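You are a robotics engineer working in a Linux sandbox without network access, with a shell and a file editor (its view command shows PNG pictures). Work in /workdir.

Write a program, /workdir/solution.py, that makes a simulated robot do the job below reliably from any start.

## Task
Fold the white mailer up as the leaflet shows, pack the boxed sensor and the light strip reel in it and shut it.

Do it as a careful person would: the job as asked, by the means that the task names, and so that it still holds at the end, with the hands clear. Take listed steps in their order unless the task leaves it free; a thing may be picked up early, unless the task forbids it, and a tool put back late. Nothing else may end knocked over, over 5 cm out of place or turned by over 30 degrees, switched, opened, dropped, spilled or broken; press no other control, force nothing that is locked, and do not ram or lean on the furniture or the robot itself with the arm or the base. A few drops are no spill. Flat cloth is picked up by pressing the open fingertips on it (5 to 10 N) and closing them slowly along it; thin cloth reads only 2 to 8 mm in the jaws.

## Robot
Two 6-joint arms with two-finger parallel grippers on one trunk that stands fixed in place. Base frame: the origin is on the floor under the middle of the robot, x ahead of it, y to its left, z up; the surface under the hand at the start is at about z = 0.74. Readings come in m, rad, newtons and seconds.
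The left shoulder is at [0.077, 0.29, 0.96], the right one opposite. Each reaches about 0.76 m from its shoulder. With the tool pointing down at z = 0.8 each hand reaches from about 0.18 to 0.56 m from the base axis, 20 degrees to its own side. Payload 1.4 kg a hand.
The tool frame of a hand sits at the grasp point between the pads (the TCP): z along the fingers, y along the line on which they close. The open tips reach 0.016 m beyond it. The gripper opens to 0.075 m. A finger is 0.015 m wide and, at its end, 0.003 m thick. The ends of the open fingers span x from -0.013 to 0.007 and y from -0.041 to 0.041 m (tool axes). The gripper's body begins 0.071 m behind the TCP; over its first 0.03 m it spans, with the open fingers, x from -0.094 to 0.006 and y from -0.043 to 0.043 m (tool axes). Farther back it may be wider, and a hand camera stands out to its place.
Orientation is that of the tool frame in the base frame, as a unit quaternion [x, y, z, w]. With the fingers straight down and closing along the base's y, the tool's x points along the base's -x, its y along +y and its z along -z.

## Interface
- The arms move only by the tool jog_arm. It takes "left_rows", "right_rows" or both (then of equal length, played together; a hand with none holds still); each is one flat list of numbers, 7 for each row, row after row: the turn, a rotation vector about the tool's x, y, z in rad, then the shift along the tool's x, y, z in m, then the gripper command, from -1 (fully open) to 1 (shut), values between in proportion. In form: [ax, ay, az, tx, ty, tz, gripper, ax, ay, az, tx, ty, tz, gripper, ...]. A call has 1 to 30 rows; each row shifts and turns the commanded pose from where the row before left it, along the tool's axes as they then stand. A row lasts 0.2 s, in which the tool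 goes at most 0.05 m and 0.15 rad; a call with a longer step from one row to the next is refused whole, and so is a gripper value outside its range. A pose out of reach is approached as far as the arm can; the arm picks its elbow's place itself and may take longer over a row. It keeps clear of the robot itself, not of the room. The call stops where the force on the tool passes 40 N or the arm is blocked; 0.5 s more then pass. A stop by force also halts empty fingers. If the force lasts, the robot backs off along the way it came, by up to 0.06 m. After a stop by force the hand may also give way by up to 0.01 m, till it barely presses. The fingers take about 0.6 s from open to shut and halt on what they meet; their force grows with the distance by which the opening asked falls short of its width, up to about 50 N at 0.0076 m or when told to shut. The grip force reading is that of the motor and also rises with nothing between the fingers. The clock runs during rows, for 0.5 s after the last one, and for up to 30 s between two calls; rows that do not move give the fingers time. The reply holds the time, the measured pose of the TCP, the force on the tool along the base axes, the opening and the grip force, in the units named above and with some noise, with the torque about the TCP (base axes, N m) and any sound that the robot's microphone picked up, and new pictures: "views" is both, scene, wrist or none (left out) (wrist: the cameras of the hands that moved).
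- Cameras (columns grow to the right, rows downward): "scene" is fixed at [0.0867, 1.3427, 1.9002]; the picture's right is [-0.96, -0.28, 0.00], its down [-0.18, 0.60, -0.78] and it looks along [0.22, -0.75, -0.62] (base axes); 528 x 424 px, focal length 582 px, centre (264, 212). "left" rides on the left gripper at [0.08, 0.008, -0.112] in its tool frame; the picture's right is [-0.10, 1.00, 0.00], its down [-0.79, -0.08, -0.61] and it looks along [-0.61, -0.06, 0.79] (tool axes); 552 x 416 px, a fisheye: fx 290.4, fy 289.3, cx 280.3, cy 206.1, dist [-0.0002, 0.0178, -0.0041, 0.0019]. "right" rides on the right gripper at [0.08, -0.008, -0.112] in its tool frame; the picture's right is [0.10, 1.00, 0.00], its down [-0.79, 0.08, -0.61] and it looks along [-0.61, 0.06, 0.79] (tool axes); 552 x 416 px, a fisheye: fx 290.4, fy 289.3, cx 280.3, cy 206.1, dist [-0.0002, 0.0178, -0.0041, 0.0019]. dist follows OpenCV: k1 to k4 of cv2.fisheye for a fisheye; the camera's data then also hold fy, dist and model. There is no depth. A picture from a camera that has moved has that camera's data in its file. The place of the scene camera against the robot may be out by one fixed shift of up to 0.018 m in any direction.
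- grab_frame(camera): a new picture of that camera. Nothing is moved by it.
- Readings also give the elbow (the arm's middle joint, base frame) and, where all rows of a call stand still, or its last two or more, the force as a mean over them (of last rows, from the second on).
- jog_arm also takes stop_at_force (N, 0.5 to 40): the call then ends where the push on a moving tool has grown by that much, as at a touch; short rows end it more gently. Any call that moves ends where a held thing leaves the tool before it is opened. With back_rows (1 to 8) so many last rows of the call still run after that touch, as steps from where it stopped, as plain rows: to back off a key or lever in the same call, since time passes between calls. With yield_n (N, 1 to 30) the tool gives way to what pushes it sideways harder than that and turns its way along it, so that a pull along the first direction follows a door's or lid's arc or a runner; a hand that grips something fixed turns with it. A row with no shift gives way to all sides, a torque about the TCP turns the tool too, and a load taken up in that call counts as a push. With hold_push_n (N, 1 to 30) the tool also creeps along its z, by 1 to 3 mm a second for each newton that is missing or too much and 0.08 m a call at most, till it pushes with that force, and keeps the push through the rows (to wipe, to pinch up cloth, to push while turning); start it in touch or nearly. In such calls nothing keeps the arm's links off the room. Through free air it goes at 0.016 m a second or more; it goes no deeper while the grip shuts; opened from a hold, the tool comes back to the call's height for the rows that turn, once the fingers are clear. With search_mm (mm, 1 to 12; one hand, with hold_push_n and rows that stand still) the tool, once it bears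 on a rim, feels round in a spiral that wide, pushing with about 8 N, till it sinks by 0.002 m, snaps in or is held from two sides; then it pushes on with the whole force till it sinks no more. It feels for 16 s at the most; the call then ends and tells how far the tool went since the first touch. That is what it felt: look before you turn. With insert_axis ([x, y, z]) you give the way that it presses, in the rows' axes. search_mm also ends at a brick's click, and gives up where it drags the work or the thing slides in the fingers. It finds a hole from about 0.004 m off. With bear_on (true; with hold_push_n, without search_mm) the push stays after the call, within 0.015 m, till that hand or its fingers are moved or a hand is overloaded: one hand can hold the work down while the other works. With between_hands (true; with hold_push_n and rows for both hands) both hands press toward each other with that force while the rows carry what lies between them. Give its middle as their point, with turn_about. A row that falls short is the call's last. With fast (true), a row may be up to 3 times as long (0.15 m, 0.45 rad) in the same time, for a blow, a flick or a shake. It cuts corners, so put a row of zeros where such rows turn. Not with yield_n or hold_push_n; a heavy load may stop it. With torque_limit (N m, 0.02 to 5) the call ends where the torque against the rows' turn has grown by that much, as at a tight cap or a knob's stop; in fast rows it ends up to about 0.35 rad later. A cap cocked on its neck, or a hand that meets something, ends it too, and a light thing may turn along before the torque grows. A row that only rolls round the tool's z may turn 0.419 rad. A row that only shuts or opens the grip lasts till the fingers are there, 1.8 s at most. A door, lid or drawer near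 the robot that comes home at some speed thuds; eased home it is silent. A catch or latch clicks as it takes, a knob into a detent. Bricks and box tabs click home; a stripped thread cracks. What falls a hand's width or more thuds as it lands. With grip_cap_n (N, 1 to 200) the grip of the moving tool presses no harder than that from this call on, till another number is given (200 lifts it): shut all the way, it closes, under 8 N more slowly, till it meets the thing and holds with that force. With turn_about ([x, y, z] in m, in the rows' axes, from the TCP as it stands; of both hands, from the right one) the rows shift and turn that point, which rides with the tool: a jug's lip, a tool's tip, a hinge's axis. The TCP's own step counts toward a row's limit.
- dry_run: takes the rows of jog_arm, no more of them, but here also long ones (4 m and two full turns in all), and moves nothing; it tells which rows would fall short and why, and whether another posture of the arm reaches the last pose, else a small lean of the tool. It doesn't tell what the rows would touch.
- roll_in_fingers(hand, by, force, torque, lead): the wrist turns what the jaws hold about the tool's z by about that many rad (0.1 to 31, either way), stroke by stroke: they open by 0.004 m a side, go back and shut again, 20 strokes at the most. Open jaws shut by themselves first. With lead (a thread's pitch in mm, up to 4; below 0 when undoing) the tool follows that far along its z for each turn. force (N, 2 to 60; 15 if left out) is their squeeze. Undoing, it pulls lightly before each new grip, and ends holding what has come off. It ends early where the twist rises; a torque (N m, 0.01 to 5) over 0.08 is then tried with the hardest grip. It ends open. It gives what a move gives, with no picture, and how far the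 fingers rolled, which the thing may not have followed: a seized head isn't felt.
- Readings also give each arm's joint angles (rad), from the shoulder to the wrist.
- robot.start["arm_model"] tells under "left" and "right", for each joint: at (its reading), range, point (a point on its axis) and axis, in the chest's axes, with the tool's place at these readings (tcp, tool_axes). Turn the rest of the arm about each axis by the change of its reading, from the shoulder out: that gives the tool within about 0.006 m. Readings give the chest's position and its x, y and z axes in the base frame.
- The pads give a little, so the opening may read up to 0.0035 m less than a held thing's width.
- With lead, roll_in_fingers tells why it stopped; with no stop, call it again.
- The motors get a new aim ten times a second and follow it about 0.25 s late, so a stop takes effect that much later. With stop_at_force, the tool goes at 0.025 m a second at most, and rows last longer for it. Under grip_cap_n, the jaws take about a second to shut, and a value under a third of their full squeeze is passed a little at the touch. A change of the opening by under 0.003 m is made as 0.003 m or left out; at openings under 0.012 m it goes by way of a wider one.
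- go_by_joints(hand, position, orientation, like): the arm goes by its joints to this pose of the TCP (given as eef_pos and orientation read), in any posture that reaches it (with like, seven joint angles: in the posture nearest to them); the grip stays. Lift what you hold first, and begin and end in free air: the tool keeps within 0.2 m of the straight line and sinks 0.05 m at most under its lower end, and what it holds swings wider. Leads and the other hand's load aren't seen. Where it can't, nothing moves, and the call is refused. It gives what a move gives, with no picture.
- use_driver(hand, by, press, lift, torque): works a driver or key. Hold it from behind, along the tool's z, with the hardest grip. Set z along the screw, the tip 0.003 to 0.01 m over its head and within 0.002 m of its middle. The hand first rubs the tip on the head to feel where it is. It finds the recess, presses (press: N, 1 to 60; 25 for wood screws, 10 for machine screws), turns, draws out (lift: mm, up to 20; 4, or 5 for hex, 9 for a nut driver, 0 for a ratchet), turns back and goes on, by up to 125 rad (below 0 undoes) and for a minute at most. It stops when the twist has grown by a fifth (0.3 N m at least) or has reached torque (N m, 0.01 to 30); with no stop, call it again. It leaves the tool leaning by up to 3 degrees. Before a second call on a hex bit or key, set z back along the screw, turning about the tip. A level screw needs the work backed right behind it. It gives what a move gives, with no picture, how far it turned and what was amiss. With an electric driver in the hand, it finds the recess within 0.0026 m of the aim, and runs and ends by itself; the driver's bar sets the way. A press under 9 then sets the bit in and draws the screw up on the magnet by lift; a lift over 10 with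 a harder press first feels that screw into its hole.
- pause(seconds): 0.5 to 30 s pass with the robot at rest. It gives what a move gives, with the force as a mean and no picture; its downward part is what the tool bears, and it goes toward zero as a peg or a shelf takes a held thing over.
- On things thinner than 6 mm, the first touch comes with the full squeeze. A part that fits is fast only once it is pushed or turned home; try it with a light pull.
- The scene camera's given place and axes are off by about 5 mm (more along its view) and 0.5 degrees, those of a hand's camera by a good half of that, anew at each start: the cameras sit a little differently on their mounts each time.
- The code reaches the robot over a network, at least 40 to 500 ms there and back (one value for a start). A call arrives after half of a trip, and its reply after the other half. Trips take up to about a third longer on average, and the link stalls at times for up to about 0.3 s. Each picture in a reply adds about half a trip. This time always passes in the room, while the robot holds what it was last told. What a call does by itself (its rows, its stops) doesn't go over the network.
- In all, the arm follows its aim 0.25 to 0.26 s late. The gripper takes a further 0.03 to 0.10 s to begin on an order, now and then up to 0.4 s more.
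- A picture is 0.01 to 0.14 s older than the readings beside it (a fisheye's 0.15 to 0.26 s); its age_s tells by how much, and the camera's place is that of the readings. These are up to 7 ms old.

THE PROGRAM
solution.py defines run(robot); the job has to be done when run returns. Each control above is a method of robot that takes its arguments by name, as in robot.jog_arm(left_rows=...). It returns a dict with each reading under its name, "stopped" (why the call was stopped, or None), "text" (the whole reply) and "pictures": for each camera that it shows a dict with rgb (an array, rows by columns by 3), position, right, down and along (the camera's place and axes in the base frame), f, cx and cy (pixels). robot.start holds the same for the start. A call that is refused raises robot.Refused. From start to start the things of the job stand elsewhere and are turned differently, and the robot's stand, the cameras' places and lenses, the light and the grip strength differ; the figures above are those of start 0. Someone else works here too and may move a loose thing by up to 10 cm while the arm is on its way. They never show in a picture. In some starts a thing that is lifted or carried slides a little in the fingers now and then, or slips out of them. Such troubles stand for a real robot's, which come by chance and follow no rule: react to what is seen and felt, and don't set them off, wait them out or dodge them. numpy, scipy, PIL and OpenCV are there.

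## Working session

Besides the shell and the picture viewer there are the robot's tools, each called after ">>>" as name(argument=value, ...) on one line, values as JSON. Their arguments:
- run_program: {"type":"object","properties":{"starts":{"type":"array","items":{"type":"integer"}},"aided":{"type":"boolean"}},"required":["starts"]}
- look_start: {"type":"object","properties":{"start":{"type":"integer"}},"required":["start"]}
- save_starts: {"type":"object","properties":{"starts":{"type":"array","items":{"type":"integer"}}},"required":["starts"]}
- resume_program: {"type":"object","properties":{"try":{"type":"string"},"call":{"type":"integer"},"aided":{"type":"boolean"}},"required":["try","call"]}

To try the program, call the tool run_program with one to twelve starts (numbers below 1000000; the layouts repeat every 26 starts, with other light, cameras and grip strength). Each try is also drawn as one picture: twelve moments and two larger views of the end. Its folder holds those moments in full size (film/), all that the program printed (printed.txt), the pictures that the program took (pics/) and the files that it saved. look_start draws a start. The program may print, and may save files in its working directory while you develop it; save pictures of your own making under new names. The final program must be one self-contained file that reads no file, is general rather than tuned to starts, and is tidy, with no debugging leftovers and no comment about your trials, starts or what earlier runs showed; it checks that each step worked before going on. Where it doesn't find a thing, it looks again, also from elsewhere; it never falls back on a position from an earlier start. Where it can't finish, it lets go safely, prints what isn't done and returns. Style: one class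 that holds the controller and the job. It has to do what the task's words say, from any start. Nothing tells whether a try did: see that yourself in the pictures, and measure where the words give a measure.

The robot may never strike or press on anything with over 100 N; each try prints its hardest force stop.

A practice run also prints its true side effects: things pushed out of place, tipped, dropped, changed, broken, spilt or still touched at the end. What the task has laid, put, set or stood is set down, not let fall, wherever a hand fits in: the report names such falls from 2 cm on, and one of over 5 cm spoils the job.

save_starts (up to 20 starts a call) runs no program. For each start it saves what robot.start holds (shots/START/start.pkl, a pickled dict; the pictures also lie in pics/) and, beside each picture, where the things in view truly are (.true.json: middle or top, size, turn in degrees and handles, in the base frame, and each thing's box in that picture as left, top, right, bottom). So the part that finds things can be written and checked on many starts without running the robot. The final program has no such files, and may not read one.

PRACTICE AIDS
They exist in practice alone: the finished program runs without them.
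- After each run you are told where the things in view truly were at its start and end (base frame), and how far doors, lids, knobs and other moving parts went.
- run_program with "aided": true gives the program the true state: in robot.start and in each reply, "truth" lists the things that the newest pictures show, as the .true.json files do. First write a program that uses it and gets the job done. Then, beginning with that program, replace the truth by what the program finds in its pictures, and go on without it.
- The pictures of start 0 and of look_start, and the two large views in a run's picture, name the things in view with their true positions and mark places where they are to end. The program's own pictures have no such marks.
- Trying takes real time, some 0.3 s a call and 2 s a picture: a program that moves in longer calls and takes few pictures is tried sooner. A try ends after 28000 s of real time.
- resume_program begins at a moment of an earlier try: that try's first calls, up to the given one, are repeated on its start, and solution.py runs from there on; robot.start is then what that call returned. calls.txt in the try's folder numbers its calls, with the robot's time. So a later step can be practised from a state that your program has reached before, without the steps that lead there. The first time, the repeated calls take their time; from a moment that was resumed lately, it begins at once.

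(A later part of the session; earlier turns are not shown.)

```bash
cd /workdir; cat src/a_head.py
```

```text
"""Folds the white mailer, packs the boxed sensor and the light strip reel, and shuts it.

Lengths are in mm, forces in N. A hand is named by its side: +1 left, -1 right.
The mailer frame sits on the table under the middle of the mailer's floor, with x toward the lid.
"""
import re

import cv2
import numpy as np
from scipy.spatial.transform import Rotation

HAND = {1: "left", -1: "right"}
TABLE = 740.0
X, Y, Z = np.eye(3)

# Arm: joint ranges, joint stiffness (N mm / rad), link lengths, and the lag of a joint moving down / up.
LIMITS = np.array([[-2.583, 3.019], [-1.536, 2.059], [0.035, 3.054], [-1.536, 1.536], [0.035, 3.107], [-2.059, 2.059]])
STIFFNESS = np.array([80e3, 80e3, 80e3, 10e3, 10e3, 10e3])
UPPER_ARM, FOREARM, FOREARM_BEND = 264.0, np.hypot(245, 60), np.arctan2(60, 245)
LAG = np.array([[-6, -16, -22, -15, -13, -12], [6, 22, 10, 15, 13, 12]]) / 1000
TIP = np.array([1.0, 0.0, 16.0])

# Blank: panel -> (parent, point on its crease, direction from the crease to its free edge, outline).
# An outline starts and ends on the crease. Panels come in pairs where the name has a side.
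CARD = 3.0
MIDDLE_PANELS = {
    "floor": (None, (0, 0), (1, 0), [(-56.5, 0), (-56.5, 93.2), (56.5, 93.2), (56.5, 0)]),
    "front": ("floor", (-56.5, 0), (-1, 0), [(-56.5, 0), (-56.5, 90), (-119, 90), (-119, 10.5), (-113.5, 9), (-108.5, 0)]),
    "back": ("floor", (56.5, 0), (1, 0), [(56.5, 0), (56.5, 90), (119.8, 90), (119.8, 0)]),
    "lid": ("back", (119.8, 0), (1, 0), [(119.8, 0), (119.8, 82), (229.5, 82), (229.5, 0)]),
    "tuck": ("lid", (229.5, 0), (1, 0), [(229.5, 0), (229.5, 77.5), (268, 77.5), (277, 75), (284, 68.5), (286.5, 59.5), (286.5, 0)]),
}
SIDE_PANELS = {
    "front ear": ("front", (0, 90), [(-59.5, 90), (-59.5, 138), (-62, 141.5), (-101, 141.5), (-114.5, 118), (-117.5, 90)]),
    "back ear": ("back", (0, 90), [(59.5, 90), (59.5, 138), (62, 141.5), (101, 141.5), (114.5, 118), (117.5, 90)]),
    "outer": ("floor", (0, 93.2), [(-57.5, 93.2), (-57.5, 156.2), (57.5, 156.2), (57.5, 93.2)]),
    "top": ("outer", (0, 156.2), [(-53.5, 156.2), (-53.5, 163.1), (53.5, 163.1), (53.5, 156.2)]),
    "inner": ("top", (0, 163.1), [(-53.2, 163.1), (-50.5, 223.5), (-41, 223.5), (-40, 225.5), (-20, 225.5), (-19, 223.5),
                                  (19, 223.5), (20, 225.5), (40, 225.5), (41, 223.5), (50.5, 223.5), (53.2, 163.1)]),
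    "wing": ("lid", (0, 82), [(121.5, 82), (127, 100), (137, 114), (150, 126), (168, 136), (205, 136), (221, 82)]),
}

# Places on the flat blank, well inside its outline, by which it can be slid.
GRIPS = [(x, s * y, 0) for s in HAND for x, y in [(0, 190), (0, 130), (0, 45), (-88, 110), (-88, 50), (88, 110), (88, 45), (180, 100), (180, 40), (255, 45)]]


def turn(vector):
    """Rotation matrix of a rotation vector."""
    return Rotation.from_rotvec(vector).as_matrix()


def rotvec(matrix):
    return Rotation.from_matrix(matrix).as_rotvec()


def about(axis, degrees):
    return turn(np.asarray(axis, float) * np.radians(degrees))


def unit(v):
    return v / np.maximum(np.linalg.norm(v, axis=-1, keepdims=True), 1e-9)


def tool(heading, tilt=0.0, lean=0.0):
    """Tool axes: down, then tilted to point along its heading, then with its body leant toward +y."""
    return about(X, -lean) @ about(Z, heading) @ about(Y, -tilt) @ np.diag([-1.0, 1.0, -1.0])


def lowest_edge(axes):
    """The point of the fingertips that meets a level surface first, in the tool frame."""
    return TIP - 6 * X * np.sign(axes[2, 0]) * (abs(axes[2, 0]) > 0.05)


def forward(s, q):
    """TCP, tool axes, and a point on and the direction of each joint axis."""
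    points = np.array([[60, 0, 960], [80, 0, 960], [80, 0, 1224], [325, 0, 1284], [325, 0, 1210], [325, 0, 1170]]) + 300.0 * s * Y
    axes = np.array([-s * Z, Y, Y, Y, s * X, s * Z])
    turns = turn(axes * (q - np.pi / 2 * np.array([0, 0, 1, 1, 1, 0]))[:, None])
    rot, shift = np.eye(3), np.zeros(3)
    for i, step in enumerate(turns):
        point = points[i].copy()
        points[i], axes[i] = rot @ point + shift, rot @ axes[i]
        shift, rot = rot @ (point - step @ point) + shift, rot @ step
    return rot @ [281, 300 * s, 1043.7] + shift, rot @ np.diag([-1.0, 1.0, -1.0]), points, axes


def inverse(s, tcp, axes):
    """Joint angles for a tool pose, and their least distance from a limit (below 0: out of reach)."""
    wrist = tcp - 166.3 * axes[:, 2] - 44 * axes[:, 0] - [60, 300 * s, 960]
    azimuth = np.arctan2(wrist[1], wrist[0])
    local = turn(-azimuth * Z) @ axes
    side = np.arcsin(np.clip(local[1, 2], -1, 1))
    pitch = np.arctan2(-local[0, 2], -local[2, 2])
    out, up = np.hypot(wrist[0], wrist[1]) - 20 + 74.1 * np.sin(pitch), wrist[2] + 74.1 * np.cos(pitch)
    cosine = (out ** 2 + up ** 2 - UPPER_ARM ** 2 - FOREARM ** 2) / (2 * UPPER_ARM * FOREARM)
    elbow = np.arccos(np.clip(cosine, -1, 1))
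    shoulder = np.arctan2(out, up) - np.arctan2(FOREARM * np.sin(elbow), UPPER_ARM + FOREARM * np.cos(elbow))
    rest = (turn(pitch * Y) @ turn(side * X)).T @ local
    q = np.array([-s * azimuth, shoulder, elbow + FOREARM_BEND, pitch + np.pi - shoulder - elbow - FOREARM_BEND,
                  np.pi / 2 + s * side, s * np.arctan2(-rest[1, 0], -rest[0, 0])])
    return q, min((q - LIMITS[:, 0]).min(), (LIMITS[:, 1] - q).min(), elbow - 0.2 if cosine < 1 else 0.8 - cosine)


def hand_parts(gap):
    """Corners of the convex parts of a hand in the tool frame: two fingers, body, camera and wrist."""
    def block(xs, ys, zs):
        return np.array([(x, y, z) for x in xs for y in ys for z in zs], float)

    parts = []
    for side in (1, -1):
        near = [(16, -5, 3), (0, -13, 4.5), (-16, -30, 9.5)]
        far = [(-16, -30, 9.5), (-55, -94, 29)]
        for sections in (near, far):
            parts.append(np.vstack([block((x, 7), (side * gap / 2, side * (gap / 2 + t)), (z,)) for z, x, t in sections]))
    return parts + [block((-94, 7), (-55, 55), (-55, -105)), block((0, 105), (-22, 22), (-105, -145)),
                    block((-80, -8), (-38, 38), (-105, -205))]


def build_blank():
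    """Names, parents, creases and outlines of all panels, parents first."""
    panels = {}
    for name, (parent, point, outward, half) in MIDDLE_PANELS.items():
        outline = [p for p in half if p[1]] + [p for p in half[-1:] if name == "front"] + [(x, -y) for x, y in half[::-1] if y]
        panels[name] = (parent, point, outward, outline)
    for s in HAND:
        for name, (parent, point, outline) in SIDE_PANELS.items():
            parent = (parent, s) if parent in SIDE_PANELS else parent
            panels[name, s] = (parent, (0, s * point[1]), (0, s), [(x, s * y) for x, y in outline])
    names = list(panels)
    parents = [names.index(p[0]) if p[0] else -1 for p in panels.values()]
    pivots = np.array([[*p[1], 0] for p in panels.values()], float)
    axes = np.cross([[*p[2], 0] for p in panels.values()], Z)
    return names, parents, pivots, axes, [np.array(p[3], float) for p in panels.values()]


PANELS, PARENT, PIVOT, CREASE, OUTLINE = build_blank()


def draw_blank():
    """Picture of the flat blank at 1 px/mm around pixel (300, 300) that holds each panel's index, or -1."""
    labels = np.full((600, 600), -1, np.int16)
    for k, outline in enumerate(OUTLINE):
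        cv2.fillPoly(labels, [np.round((outline[:, ::-1] + 300) * 16).astype(np.int32)], k, shift=4)
    return labels


LABELS = draw_blank()


def sample_edges(step=5.0):
    """Points along all panel edges of the flat blank: place, outward normal, panel, and whether the edge is cut."""
    rows = []
    for k, outline in enumerate(OUTLINE):
        sense = np.sign(cv2.contourArea(outline.astype(np.float32), oriented=True))
        for a, b in zip(outline, np.roll(outline, -1, axis=0)):
            length = np.linalg.norm(b - a)
            normal = sense * np.array([b[1] - a[1], a[0] - b[0]]) / length
            count = int(length / step)
            for p in a + (b - a) * (np.arange(count)[:, None] + 0.5) / max(count, 1):
                beyond = LABELS[tuple(np.round(p + 2 * normal + 300).astype(int))]
                joined = beyond >= 0 and (PARENT[k] == beyond or PARENT[beyond] == k)
                rows.append([*p, 0, *normal, 0, k, not joined])
    rows = np.array(rows)
    return rows[:, :3], rows[:, 3:6], rows[:, 6].astype(int), rows[:, 7] > 0


EDGE_POINT, EDGE_NORMAL, EDGE_PANEL, EDGE_CUT = sample_edges()
MOVED_BY = np.eye(len(PANELS), dtype=bool)
for _k, _parent in enumerate(PARENT[1:], 1):
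    MOVED_BY[_k] |= MOVED_BY[_parent]

# Layout of the estimated state. It starts with the mailer's x, y; then comes one angle for each panel
# (the floor's is the mailer's heading); then for each arm the joint offsets, their share that changes with
# every move, the sag of the joints under gravity, and the shift and turn of the camera on its mount.
ANGLE = {name: 2 + k for k, name in enumerate(PANELS)}
POSE = [0, 1, 2]
ARM = {s: 2 + len(PANELS) + 24 * i for i, s in enumerate(HAND)}
OFFSET, WOBBLE, SAG, MOUNT = (np.arange(6) + 6 * i for i in range(4))
STATE_SIZE = 2 + len(PANELS) + 48


def place_panels(state):
    """Rotation and shift that take each panel from the flat blank to the base frame."""
    steps = turn(CREASE * state[2:2 + len(PANELS), None])
    rots, shifts = [turn(state[2] * Z)], [np.array([state[0], state[1], TABLE + CARD / 2])]
    for k, parent in enumerate(PARENT[1:], 1):
        rots.append(rots[parent] @ steps[k])
        shifts.append(shifts[parent] + rots[parent] @ (PIVOT[k] - steps[k] @ PIVOT[k]))
    return np.array(rots), np.array(shifts)


def nearest_card(rots, shifts, eye, points):
    """For rays from the eye through the points: where they first meet card (1 is at the point, inf nowhere)."""
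    origin = np.einsum("kji,kj->ki", rots, eye - shifts)[:, None]
    ray = (points - eye) @ rots
    along = -origin[..., 2] / np.where(abs(ray[..., 2]) < 1e-6, 1e-6, ray[..., 2])
    at = np.clip(origin[..., :2] + along[..., None] * ray[..., :2] + 300.5, 0, 599).astype(int)
    hit = (LABELS[at[..., 0], at[..., 1]] == np.arange(len(PANELS))[:, None]) & (along > 0)
    return np.where(hit, along, np.inf).min(0)


def project(lens, eye, axes, points):
    """Pixels of base frame points in a fisheye picture."""
    local = (points - eye) @ axes
    radius = np.hypot(local[..., 0], local[..., 1]) + 1e-9
    angle = np.arctan2(radius, local[..., 2])
    scale = angle * np.polyval([*lens["dist"][::-1], 1], np.minimum(angle, 1.4) ** 2) / radius
    return local[..., :2] * scale[..., None] * [lens["f"], lens["fy"]] + [lens["cx"], lens["cy"]]


def pick(image, pixels):
    """Interpolated values of an image at a two-dimensional array of pixels."""
    return cv2.remap(image, pixels.astype(np.float32), None, cv2.INTER_LINEAR, borderMode=cv2.BORDER_REPLICATE)
```

```bash
cd /workdir; cat src/b_core.py
```

```text
class Unfinished(Exception):
    """A step of the job could not be done."""


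class MailerJob:
    def __init__(self, robot):
        self.robot = robot
        self.reading = robot.start
        self.state = np.zeros(STATE_SIZE)
        self.state[:2] = 420, 0
        spread = np.r_[300, 300, 3, np.full(len(PANELS) - 1, 0.003), np.zeros(48)]
        for s in HAND:
            spread[ARM[s]:ARM[s] + 24] = [0.015] * 3 + [0.035] * 3 + [0.0015] * 6 + [1e-6, 2e-5, 2e-5, 5e-5, 4e-5, 1e-6] + [3.5] * 3 + [0.005] * 3
        self.cov = np.diag(spread ** 2)
        self.white = {s: None for s in HAND}
        self.table_edge = 280.0
        self.command = {s: self.read_pose(s) for s in HAND}
        self.aim = dict(self.command)
        self.lag = {s: LAG.copy() for s in HAND}
        self.rising = {s: np.zeros(6, int) for s in HAND}
        self.load = {s: np.zeros(3) for s in HAND}
        self.point = {s: TIP for s in HAND}
        self.jaws = {s: 75.0 for s in HAND}
        self.cap = {s: 200 for s in HAND}
        self.strayed = set()

    # ---------------------------------------------------------------- where things are

    def read_pose(self, s):
        return (np.array(self.reading[HAND[s] + "_eef_pos"]) * 1000,
                Rotation.from_quat(self.reading[HAND[s] + "_orientation"]).as_matrix())

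    def read_joints(self, s):
        return inverse(s, *self.read_pose(s))[0]

    def gap(self, s):
        return self.reading[HAND[s] + "_finger_gap"] * 1000

    @staticmethod
    def gravity_levers(s, q):
        tcp, axes, points, joints = forward(s, q)
        return np.cross(joints, tcp + axes @ [-30, 0, -110] - points)[:, 2]

    def joint_error(self, s, q, rising, state):
        """True less read joint angles."""
        arm = state[ARM[s]:]
        return arm[OFFSET] + arm[SAG] * self.gravity_levers(s, q) - 0.0015 * (2 * rising - 1)

    def true_arm(self, s):
        q = self.read_joints(s)
        return forward(s, q + self.joint_error(s, q, self.rising[s], self.state))

    def frame(self):
        """Origin and axes of the mailer frame."""
        return np.array([self.state[0], self.state[1], TABLE]), turn(self.state[2] * Z)

    def where(self, s):
        """The hand's working point in the mailer frame."""
        tcp, axes = self.true_arm(s)[:2]
        origin, heading = self.frame()
        return (tcp + axes @ self.point[s] - origin) @ heading

    def angle(self, panel):
        return np.degrees(self.state[ANGLE[panel]])

    def doubt(self, indices, spread):
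        """Makes parts of the state less certain."""
        self.cov[indices, indices] += np.square(spread)

    def forget(self, indices, values, spread):
        """Starts parts of the state afresh."""
        self.state[indices] = values
        self.cov[indices, :] = self.cov[:, indices] = 0
        self.doubt(indices, spread)

    # ---------------------------------------------------------------- seeing

    def take_view(self, s):
        """A picture of a hand's camera, split into white, green and brown, with the arm's posture."""
        picture = self.robot.grab_frame(camera=HAND[s])["pictures"][HAND[s]]
        return self.make_view(s, picture)

    def make_view(self, s, picture):
        rgb = picture["rgb"].astype(np.float32)
        tcp, axes = self.read_pose(s)
        left, _, right = np.linalg.svd(np.c_[picture["right"], picture["down"], picture["along"]])
        q = self.read_joints(s)
        view = dict(s=s, lens=picture, q=q, rising=self.rising[s].copy(), levers=self.gravity_levers(s, q), gap=self.gap(s),
                    eye=(np.array(picture["position"]) * 1000 - tcp) @ axes, axes=axes.T @ left @ right)
        eye, camera = self.camera(view, self.state)[:2]
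        hidden = np.zeros(rgb.shape[:2], np.uint8)
        for hand in HAND:
            tcp, axes = self.true_arm(hand)[:2]
            for part in hand_parts(self.gap(hand))[:5 if hand == s else None]:
                corners = part @ axes.T + tcp
                if ((corners - eye) @ camera[:, 2]).max() > 20:
                    outline = project(picture, eye, camera, (corners[:, None] + corners).reshape(-1, 3) / 2)
                    cv2.fillConvexPoly(hidden, cv2.convexHull(np.round(outline).astype(np.int32)), 1)
        hidden = cv2.dilate(hidden, np.ones((15, 15), np.uint8))
        hidden[:3] = hidden[-3:] = hidden[:, :3] = hidden[:, -3:] = 1
        smooth = cv2.GaussianBlur(rgb, (0, 0), 1.5)
        table = (smooth[..., 1] > 1.25 * smooth[..., 0]) & (smooth[..., 1] > 0.98 * smooth[..., 2]) & (hidden == 0)
        if self.white[s] is None:
            bright = smooth.min(2) > 0.75 * np.percentile(smooth.min(2), 99)
            self.white[s] = unit(np.median(smooth[bright], axis=0))
        green = np.median(smooth[table], axis=0) if table.sum() > 500 else 160 * self.white[s] * [0.68, 1.04, 0.9]
        level = green[1] / self.white[s][1]
        colours = np.array([self.white[s] * 2 * level, green, self.white[s] * level * [1.5, 1.15, 0.75]])
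        mix = cv2.GaussianBlur((rgb @ np.linalg.inv(colours)).astype(np.float32), (0, 0), 0.8)
        view.update(rgb=smooth / (self.white[s] * 2 * level), hidden=hidden.astype(np.float32),
                    white=mix[..., 0].copy(), green=mix[..., 1].copy(), brown=mix[..., 2].copy())
        return view

    def camera(self, view, state):
        """Place and axes of a view's camera, the tool's axes, and the arm's joint axes."""
        s, arm = view["s"], state[ARM[view["s"]]:]
        q = view["q"] + arm[OFFSET] + arm[WOBBLE] + arm[SAG] * view["levers"] - 0.0015 * (2 * view["rising"] - 1)
        tcp, axes, points, joints = forward(s, q)
        mount = arm[MOUNT]
        return tcp + axes @ (view["eye"] + mount[:3]), axes @ turn(mount[3:]) @ view["axes"], axes, tcp, points, joints

    def expected_edges(self, view, state):
        """The mailer's outline against the table and its visible brown cut edges, as the state has them."""
        eye, camera = self.camera(view, state)[:2]
        rots, shifts = place_panels(state)
        own = rots[EDGE_PANEL]
        points = np.einsum("nij,nj->ni", own, EDGE_POINT) + shifts[EDGE_PANEL]
        outward, face = np.einsum("nij,nj->ni", own, EDGE_NORMAL), own[:, :, 2]
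        along, sight = np.cross(face, outward), unit(points - eye)
        across = unit(np.cross(along, sight))
        across *= np.where((across * outward).sum(1) < 0, -1, 1)[:, None]
        border = points + across * CARD / 2 * np.where(EDGE_CUT, abs((across * face).sum(1)), 1)[:, None]
        seen = nearest_card(rots, shifts, eye, points) > 1 - 4 / np.linalg.norm(points - eye, axis=1)
        seen &= abs((along * sight).sum(1)) < 0.93
        free = np.isinf(nearest_card(rots, shifts, eye, np.vstack([border + 2 * across, border + 5 * across])))
        outline = seen & free.reshape(2, -1).all(0) & (sight[:, 2] < -0.15)
        rim = seen & EDGE_CUT & ((outward * sight).sum(1) < -0.3)
        rim &= nearest_card(rots, shifts, eye, points + 4 * outward) > 1 - 4 / np.linalg.norm(points - eye, axis=1)
        index = np.r_[np.flatnonzero(outline), np.flatnonzero(rim)]
        points = np.vstack([border[outline], points[rim]])
        pixels, ahead, aside = project(view["lens"], eye, camera, points + np.array([0 * points, along[index], across[index]]))
        tangent = unit(ahead - pixels)
        normal = tangent[:, ::-1] * [1, -1]
        scale = ((aside - pixels) * normal).sum(1)
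        keep = pick(view["hidden"], pixels[None])[0] < 0.5 if len(index) else np.zeros(0, bool)
        edges = dict(point=points, pixel=pixels, tangent=tangent, normal=normal * np.sign(scale)[:, None], scale=abs(scale),
                     across=across[index], panel=EDGE_PANEL[index], rim=np.arange(len(index)) >= outline.sum())
        return {key: value[keep] for key, value in edges.items()}

    @staticmethod
    def edge_response(view, edges, reach):
        """How much the picture looks like each edge, at half pixel steps across it."""
        steps = np.arange(-2 * reach - 10, 2 * reach + 11) / 2
        pixels = edges["pixel"][:, None] + steps[:, None] * edges["normal"][:, None]
        along = [pixels + k * edges["tangent"][:, None] for k in (-2, 0, 2)]
        green, brown = (sum(pick(view[key], p) for p in along) / 3 for key in ("green", "brown"))
        step = (green[:, 13:-7] + green[:, 15:-5] - green[:, 7:-13] - green[:, 5:-15]) / 2
        ridge = (brown[:, 8:-12] + brown[:, 10:-10] + brown[:, 12:-8]) / 3 - np.maximum(brown[:, :-20], brown[:, 20:])
        response = np.where(edges["rim"][:, None], 1.5 * ridge, step)
        return steps[10:-10], response * (pick(view["hidden"], pixels)[:, 10:-10] < 0.5)

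    def edge_jacobian(self, view, state, points, push, panels=None):
        """Change of pixel offsets with the state; push is the offset's gradient with respect to each point."""
        eye, _, axes, _, joint_points, joints = self.camera(view, state)
        rows, arm = np.zeros((len(points), STATE_SIZE)), ARM[view["s"]]
        moment = np.cross(points, push)

        def swing(pivots, directions):
            return moment @ directions.T + push @ np.cross(pivots, directions).T

        rows[:, arm + MOUNT] = -np.c_[push @ axes, swing(np.tile(eye, (3, 1)), axes.T)]
        if panels is not None:
            rots, shifts = place_panels(state)
            creases = np.einsum("kij,kj->ki", rots, CREASE)
            creases[0] = Z
            rows[:, :2] = push[:, :2]
            rows[:, 2:2 + len(PANELS)] = swing(np.einsum("kij,kj->ki", rots, PIVOT) + shifts, creases) * MOVED_BY[panels]
            rows[:, arm + OFFSET] = rows[:, arm + WOBBLE] = -swing(joint_points, joints)
            rows[:, arm + SAG] = rows[:, arm + OFFSET] * view["levers"]
        return rows

    def fit(self, view, start, reaches=(14, 9, 6, 4, 3)):
        """Fits the state to a view. Gives the state, its covariance, and the edges with whether each was found."""
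        state, cov = start.copy(), self.cov
        scale = np.sqrt(np.diag(self.cov))
        prior = np.linalg.inv(self.cov / np.outer(scale, scale))
        for reach in reaches:
            edges = self.expected_edges(view, state)
            edges["found"] = np.zeros(len(edges["rim"]), bool)
            if len(edges["rim"]) < 10:
                break
            steps, response = self.edge_response(view, edges, reach)
            best = np.clip((response * (1 - 0.4 * (steps / reach) ** 2)).argmax(1), 1, len(steps) - 2)
            before, peak, after = (response[np.arange(len(best)), best + k] for k in (-1, 0, 1))
            offset = steps[best] + np.clip(0.25 * (before - after) / np.minimum(before - 2 * peak + after, -1e-6), -0.5, 0.5)
            valid = (peak > 0.25) & (abs(offset) < reach - 0.4)
            rows = scale * self.edge_jacobian(view, state, edges["point"], edges["across"] * edges["scale"][:, None], edges["panel"])
            noise = np.hypot(1.0, 0.8 * edges["scale"]) * max(1, reach / 4)
            miss = offset
            for tolerance in (reach / 2, reach / 3, reach / 4):
                weight = valid / (1 + (miss / max(tolerance, 0.8)) ** 2) / noise ** 2
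                information = prior + rows.T @ (rows * weight[:, None])
                change = np.linalg.solve(information, rows.T @ (weight * offset) + prior @ ((self.state - state) / scale))
                miss = offset - rows @ change
            state += change * scale
            cov = np.linalg.inv(information) * np.outer(scale, scale)
            edges["found"] = valid & (abs(miss) < np.maximum(1.3, 0.9 * edges["scale"]))
        return state, cov, edges

    def match(self, view, state, panel=None):
        """Evidence for a state: the edges of a panel (and all it carries) that show, less some for those that don't."""
        edges = self.expected_edges(view, state)
        own = MOVED_BY[edges["panel"], PANELS.index(panel or "floor")]
        if not own.any():
            return 0.0
        edges = {key: value[own] for key, value in edges.items()}
        return float((np.clip(self.edge_response(view, edges, 3)[1].max(1) / 0.5, 0, 1) - 0.4).sum())

    def calibrate_camera(self, views):
        """Finds the open fingertips in some views of one hand, which ties its camera to the tool."""
        view = views[0]
        for side in (1, -1):
            eye, camera, axes, tcp = self.camera(view, self.state)[:4]
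            tip = tcp + axes @ [7, side * (view["gap"] / 2 + 1.5), 15]
            pixel = project(view["lens"], eye, camera, tip)
            grid = pixel + np.stack(np.meshgrid(*[np.arange(-22, 22, 0.25)] * 2), -1)
            patches = []
            for each in views:
                white, green = pick(each["white"], grid), pick(each["green"], grid)
                dark = np.percentile(white[green < 0.25], 10) if (green < 0.25).any() else 0.3
                light = max(np.percentile(white, 97), 0.8)
                patches.append(green * light / (light - dark) + (white - dark) / (light - dark))
            labels = cv2.connectedComponents((np.median(patches, axis=0) < 0.5).astype(np.uint8))[1]
            rooted = labels[-1][labels[-1] > 0]
            if not len(rooted):
                return False
            finger = grid[labels == np.bincount(rooted).argmax()]
            end = finger[finger[:, 1] < finger[:, 1].min() + 3]
            if np.ptp(end[:, 0]) > 12 or end[:, 1].min() < pixel[1] - 21:
                return False
            push = (project(view["lens"], eye, camera, tip + np.eye(3)) - pixel).T
            rows = self.edge_jacobian(view, self.state, np.array([tip, tip]), push)
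            gain = self.cov @ rows.T @ np.linalg.inv(rows @ self.cov @ rows.T + 0.5 ** 2 * np.eye(2))
            self.state += gain @ (end.mean(0) - pixel)
            self.cov = self.cov - gain @ rows @ self.cov
        return True

    def table_map(self, view, image, height=0.0, pitch=4.0):
        """An image of a view laid onto the table, rows along x from 0 and columns along y from -700; 0 where unseen."""
        xs, ys = np.meshgrid(np.arange(0, 1000, pitch), np.arange(-700, 700, pitch), indexing="ij")
        eye, camera = self.camera(view, self.state)[:2]
        pixels = project(view["lens"], eye, camera, np.stack([xs, ys, 0 * xs + TABLE + height], -1))
        return pick(image.astype(np.float32), pixels) * (pick(view["hidden"], pixels) < 0.5)

    def search_mailer(self, view):
        """Poses at which the card that lies flat fits the picture best, best first."""
        card = (view["white"] > 0.45) & (abs(view["green"]) < 0.35)
        evidence = self.table_map(view, card * 1.0 - (view["green"] > 0.45))
        inside = cv2.resize(cv2.copyMakeBorder((LABELS >= 0).astype(np.float32), 42, 42, 42, 42, 0), None,
                            fx=0.25, fy=0.25, interpolation=cv2.INTER_AREA)
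        shape = inside - 1.5 * (cv2.dilate(inside, np.ones((11, 11), np.uint8)) - inside)
        found = []
        for heading in range(-180, 180, 4):
            score = cv2.filter2D(evidence, -1, cv2.warpAffine(shape, cv2.getRotationMatrix2D((85, 85), heading, 1), (171, 171)),
                                 borderType=cv2.BORDER_CONSTANT)
            row, column = np.unravel_index(score.argmax(), score.shape)
            found.append((score.max(), 4.0 * row, 4.0 * column - 700, np.radians(heading)))
        peaks = [f for i, f in enumerate(found) if f[0] >= max(found[i - 1][0], found[(i + 1) % len(found)][0])]
        return [np.array(f[1:]) for f in sorted(peaks, reverse=True)[:3]]

    # ---------------------------------------------------------------- moving

    def plan(self, s, places, axes=None, force=None, jaws=None, stride=35.0, swing=0.11):
        """Rows that take the hand's working point through places of the mailer frame.

        axes, force (that the hand exerts) and jaws are given once or for each place, and change evenly on the way.
        The joints' lag and their give under the force are added to the command.
        """
        places = np.reshape(places, (-1, 3)).astype(float)
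        origin, heading = self.frame()
        tcp0, axes0 = self.aim[s]
        count = len(places)
        all_axes = np.broadcast_to(axes0 if axes is None else heading @ axes, (count, 3, 3))
        forces = np.broadcast_to(self.load[s] if force is None else np.asarray(force, float) @ heading.T, (count, 3))
        gaps = np.broadcast_to(self.jaws[s] if jaws is None else jaws, (count,))
        if self.load[s].any() or forces.any():
            last = inverse(s, tcp0, axes0)[0]
        else:
            last = inverse(s, *self.true_arm(s)[:2])[0]
        rows, place0 = [], tcp0 + axes0 @ self.point[s]
        for place1, axes1, force1, gap1 in zip(origin + places @ heading.T, all_axes, forces, gaps):
            twist = rotvec(axes0.T @ axes1)
            steps = int(max(1, np.ceil(np.linalg.norm(place1 - place0) / stride), np.ceil(np.linalg.norm(twist) / swing)))
            for part in np.arange(1, steps + 1) / steps:
                place, tool_axes = place0 + part * (place1 - place0), axes0 @ turn(part * twist)
                self.aim[s] = place - tool_axes @ self.point[s], tool_axes
                q = inverse(s, *self.aim[s])[0]
                moved = abs(q - last) > 0.001
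                self.rising[s], last = np.where(moved, q > last, self.rising[s]), np.where(moved, q, last)
                points, joints = forward(s, q)[2:]
                give = np.cross(joints, place - points) @ (self.load[s] + part * (force1 - self.load[s])) / STIFFNESS
                command = q - self.joint_error(s, q, self.rising[s], self.state) + self.lag[s][self.rising[s], range(6)] + give
                rows.append(self.order(s, command, self.jaws[s] + part * (gap1 - self.jaws[s])))
            place0, axes0, self.load[s], self.jaws[s] = place1, axes1, force1.copy(), float(gap1)
        return rows

    def order(self, s, q, gap):
        q = np.clip(q, LIMITS[:, 0] + 0.005, LIMITS[:, 1] - 0.005)
        q[2] = max(q[2], FOREARM_BEND + 0.1)
        return (*forward(s, q)[:2], gap)

    def play(self, orders, rest=1, **options):
        """Takes one or both hands through their commanded poses, then rests. Tells whether they ran to the end.

        A stop puts the commands of both hands back to where they are, so the way is taken up again from there.
        """
        count = max(len(own) for own in orders.values()) + rest
        last = {s: orders[s][-1] if orders.get(s) else (*self.command[s], self.jaws[s]) for s in HAND}
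        hands, steps = list(orders), [{s: (orders.get(s, [])[k:] or [last[s]])[0] for s in HAND} for k in range(count)]
        stops = 0
        while steps:
            rows, done = {s: [] for s in hands}, []
            while steps and len(done) < 25:
                moves = {s: (steps[0][s][0] - self.command[s][0], rotvec(self.command[s][1].T @ steps[0][s][1])) for s in hands}
                parts = int(max(max(np.linalg.norm(shift) / 49, np.linalg.norm(twist) / 0.148) for shift, twist in moves.values())) + 1
                for s, (shift, twist) in moves.items():
                    rows[s] += [*twist / parts, *shift @ self.command[s][1] / parts / 1000, 1 - steps[0][s][2] / 37.5]
                    self.command[s] = self.command[s][0] + shift / parts, self.command[s][1] @ turn(twist / parts)
                done.append(steps.pop(0) if parts == 1 else None)
            self.reading = self.robot.jog_arm(**{HAND[s] + "_rows": [float(v) for v in rows[s]] for s in hands}, **options)
            self.strayed |= {s for s in hands if HAND[s] + " hand out of reach" in self.reading["text"]}
            if self.reading["stopped"]:
                self.strayed = set()
                self.command, stops = {s: self.read_pose(s) for s in HAND}, stops + 1
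                if "left the tool" not in self.reading["stopped"] or stops > 3:
                    self.aim, self.load = {s: self.true_arm(s)[:2] for s in HAND}, {s: np.zeros(3) for s in HAND}
                    return False
                row = int(re.search(r"row (\d+)", self.reading["stopped"] + " row 1").group(1))
                hands, steps = list(HAND), [step for step in done[row - 1:] if step] + steps or [last]
        return True

    def resync(self, s):
        """After rows that fell short, makes the robot's commanded pose known again. The hand must be in free air."""
        if s in self.strayed:
            tcp, axes = self.read_pose(s)
            self.reading = self.robot.go_by_joints(hand=HAND[s], position=(tcp / 1000).tolist(),
                                                   orientation=Rotation.from_matrix(axes).as_quat().tolist())
            self.command[s], self.strayed = (tcp, axes), self.strayed - {s}

    def move(self, s, places, axes=None, force=None, jaws=None, stride=35.0, swing=0.11, rest=1):
        return self.play({s: self.plan(s, places, axes, force, jaws, stride, swing)}, rest)

    def settle(self, s, place, axes=None, jaws=None, tolerance=1.2, stride=35.0):
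        """Moves through free air, then learns the joints' lag from what is missing until the hand is there."""
        for _ in range(4):
            before = self.read_joints(s)
            self.move(s, place, axes, (0, 0, 0), jaws, stride, rest=2)
            place, axes = np.reshape(place, (-1, 3))[-1], None
            q = self.read_joints(s)
            lag = inverse(s, *self.command[s])[0] - q
            missing = inverse(s, *self.aim[s])[0] - q - self.joint_error(s, q, self.rising[s], self.state)
            for j, up in enumerate(self.rising[s]):
                sign = 2 * up - 1
                if (q[j] - before[j]) * sign > 0.0015:
                    self.lag[s][up, j] += 0.7 * np.clip(lag[j] - self.lag[s][up, j], -0.015, 0.015)
                elif missing[j] * sign > 0.002:
                    self.lag[s][up, j] += 0.002 * sign
            self.lag[s] = np.clip(self.lag[s], LAG - 0.022, LAG + 0.022)
            if np.linalg.norm(self.where(s) - place) < tolerance:
                break

    def set_jaws(self, s, gap, cap=200, rest=3):
        self.jaws[s], self.cap[s] = float(gap), cap
        self.play({s: []}, rest, grip_cap_n=cap)

    def compliance(self, s):
        """How far (mm/N) the working point gives way, in the mailer frame."""
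        tcp, axes, points, joints = self.true_arm(s)
        levers = np.cross(joints, tcp + axes @ self.point[s] - points) @ self.frame()[1]
        return levers.T @ (levers / STIFFNESS[:, None])

    def make_up(self, s, place, extra):
        """The extra force with which the next move makes up for what the working point is short of a place."""
        extra = extra + 0.7 * np.linalg.solve(self.compliance(s) + 0.3 * np.eye(3), place - self.where(s))
        return extra * min(1, 9 / max(np.linalg.norm(extra), 1e-6))

    def follow(self, s, places, axes, forces, jaws=None, finger=0, stride=12.0, insist=0):
        """Takes the working point through places against a load, and insists some more times on the last one."""
        count, extra = len(places), np.zeros(3)
        steps = list(zip(places, np.broadcast_to(axes, (count, 3, 3)), np.broadcast_to(forces, (count, 3)),
                         np.broadcast_to(self.jaws[s] if jaws is None else jaws, count)))
        for k, (place, own, force, gap) in enumerate(steps + steps[-1:] * insist):
            if k >= count and np.linalg.norm((place - self.where(s))[:2]) < 2:
                break
            if finger:
                self.point[s] = TIP + finger * gap / 2 * Y
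            self.move(s, place, own, force + extra, gap, stride, rest=0)
            self.note("follow", place, place - self.where(s), force + extra, trace=s)
            extra = self.make_up(s, place, extra)

    def on_card(self, panel, point, angles={}):
        """Place in the mailer frame of a point given on the flat blank, and the panel's axes (z: its inner face)."""
        state = self.state.copy()
        state[POSE] = 0
        for name, degrees in angles.items():
            state[ANGLE[name]] = np.radians(degrees)
        rot, shift = (each[PANELS.index(panel)] for each in place_panels(state))
        return rot @ point + shift - TABLE * Z, rot
```

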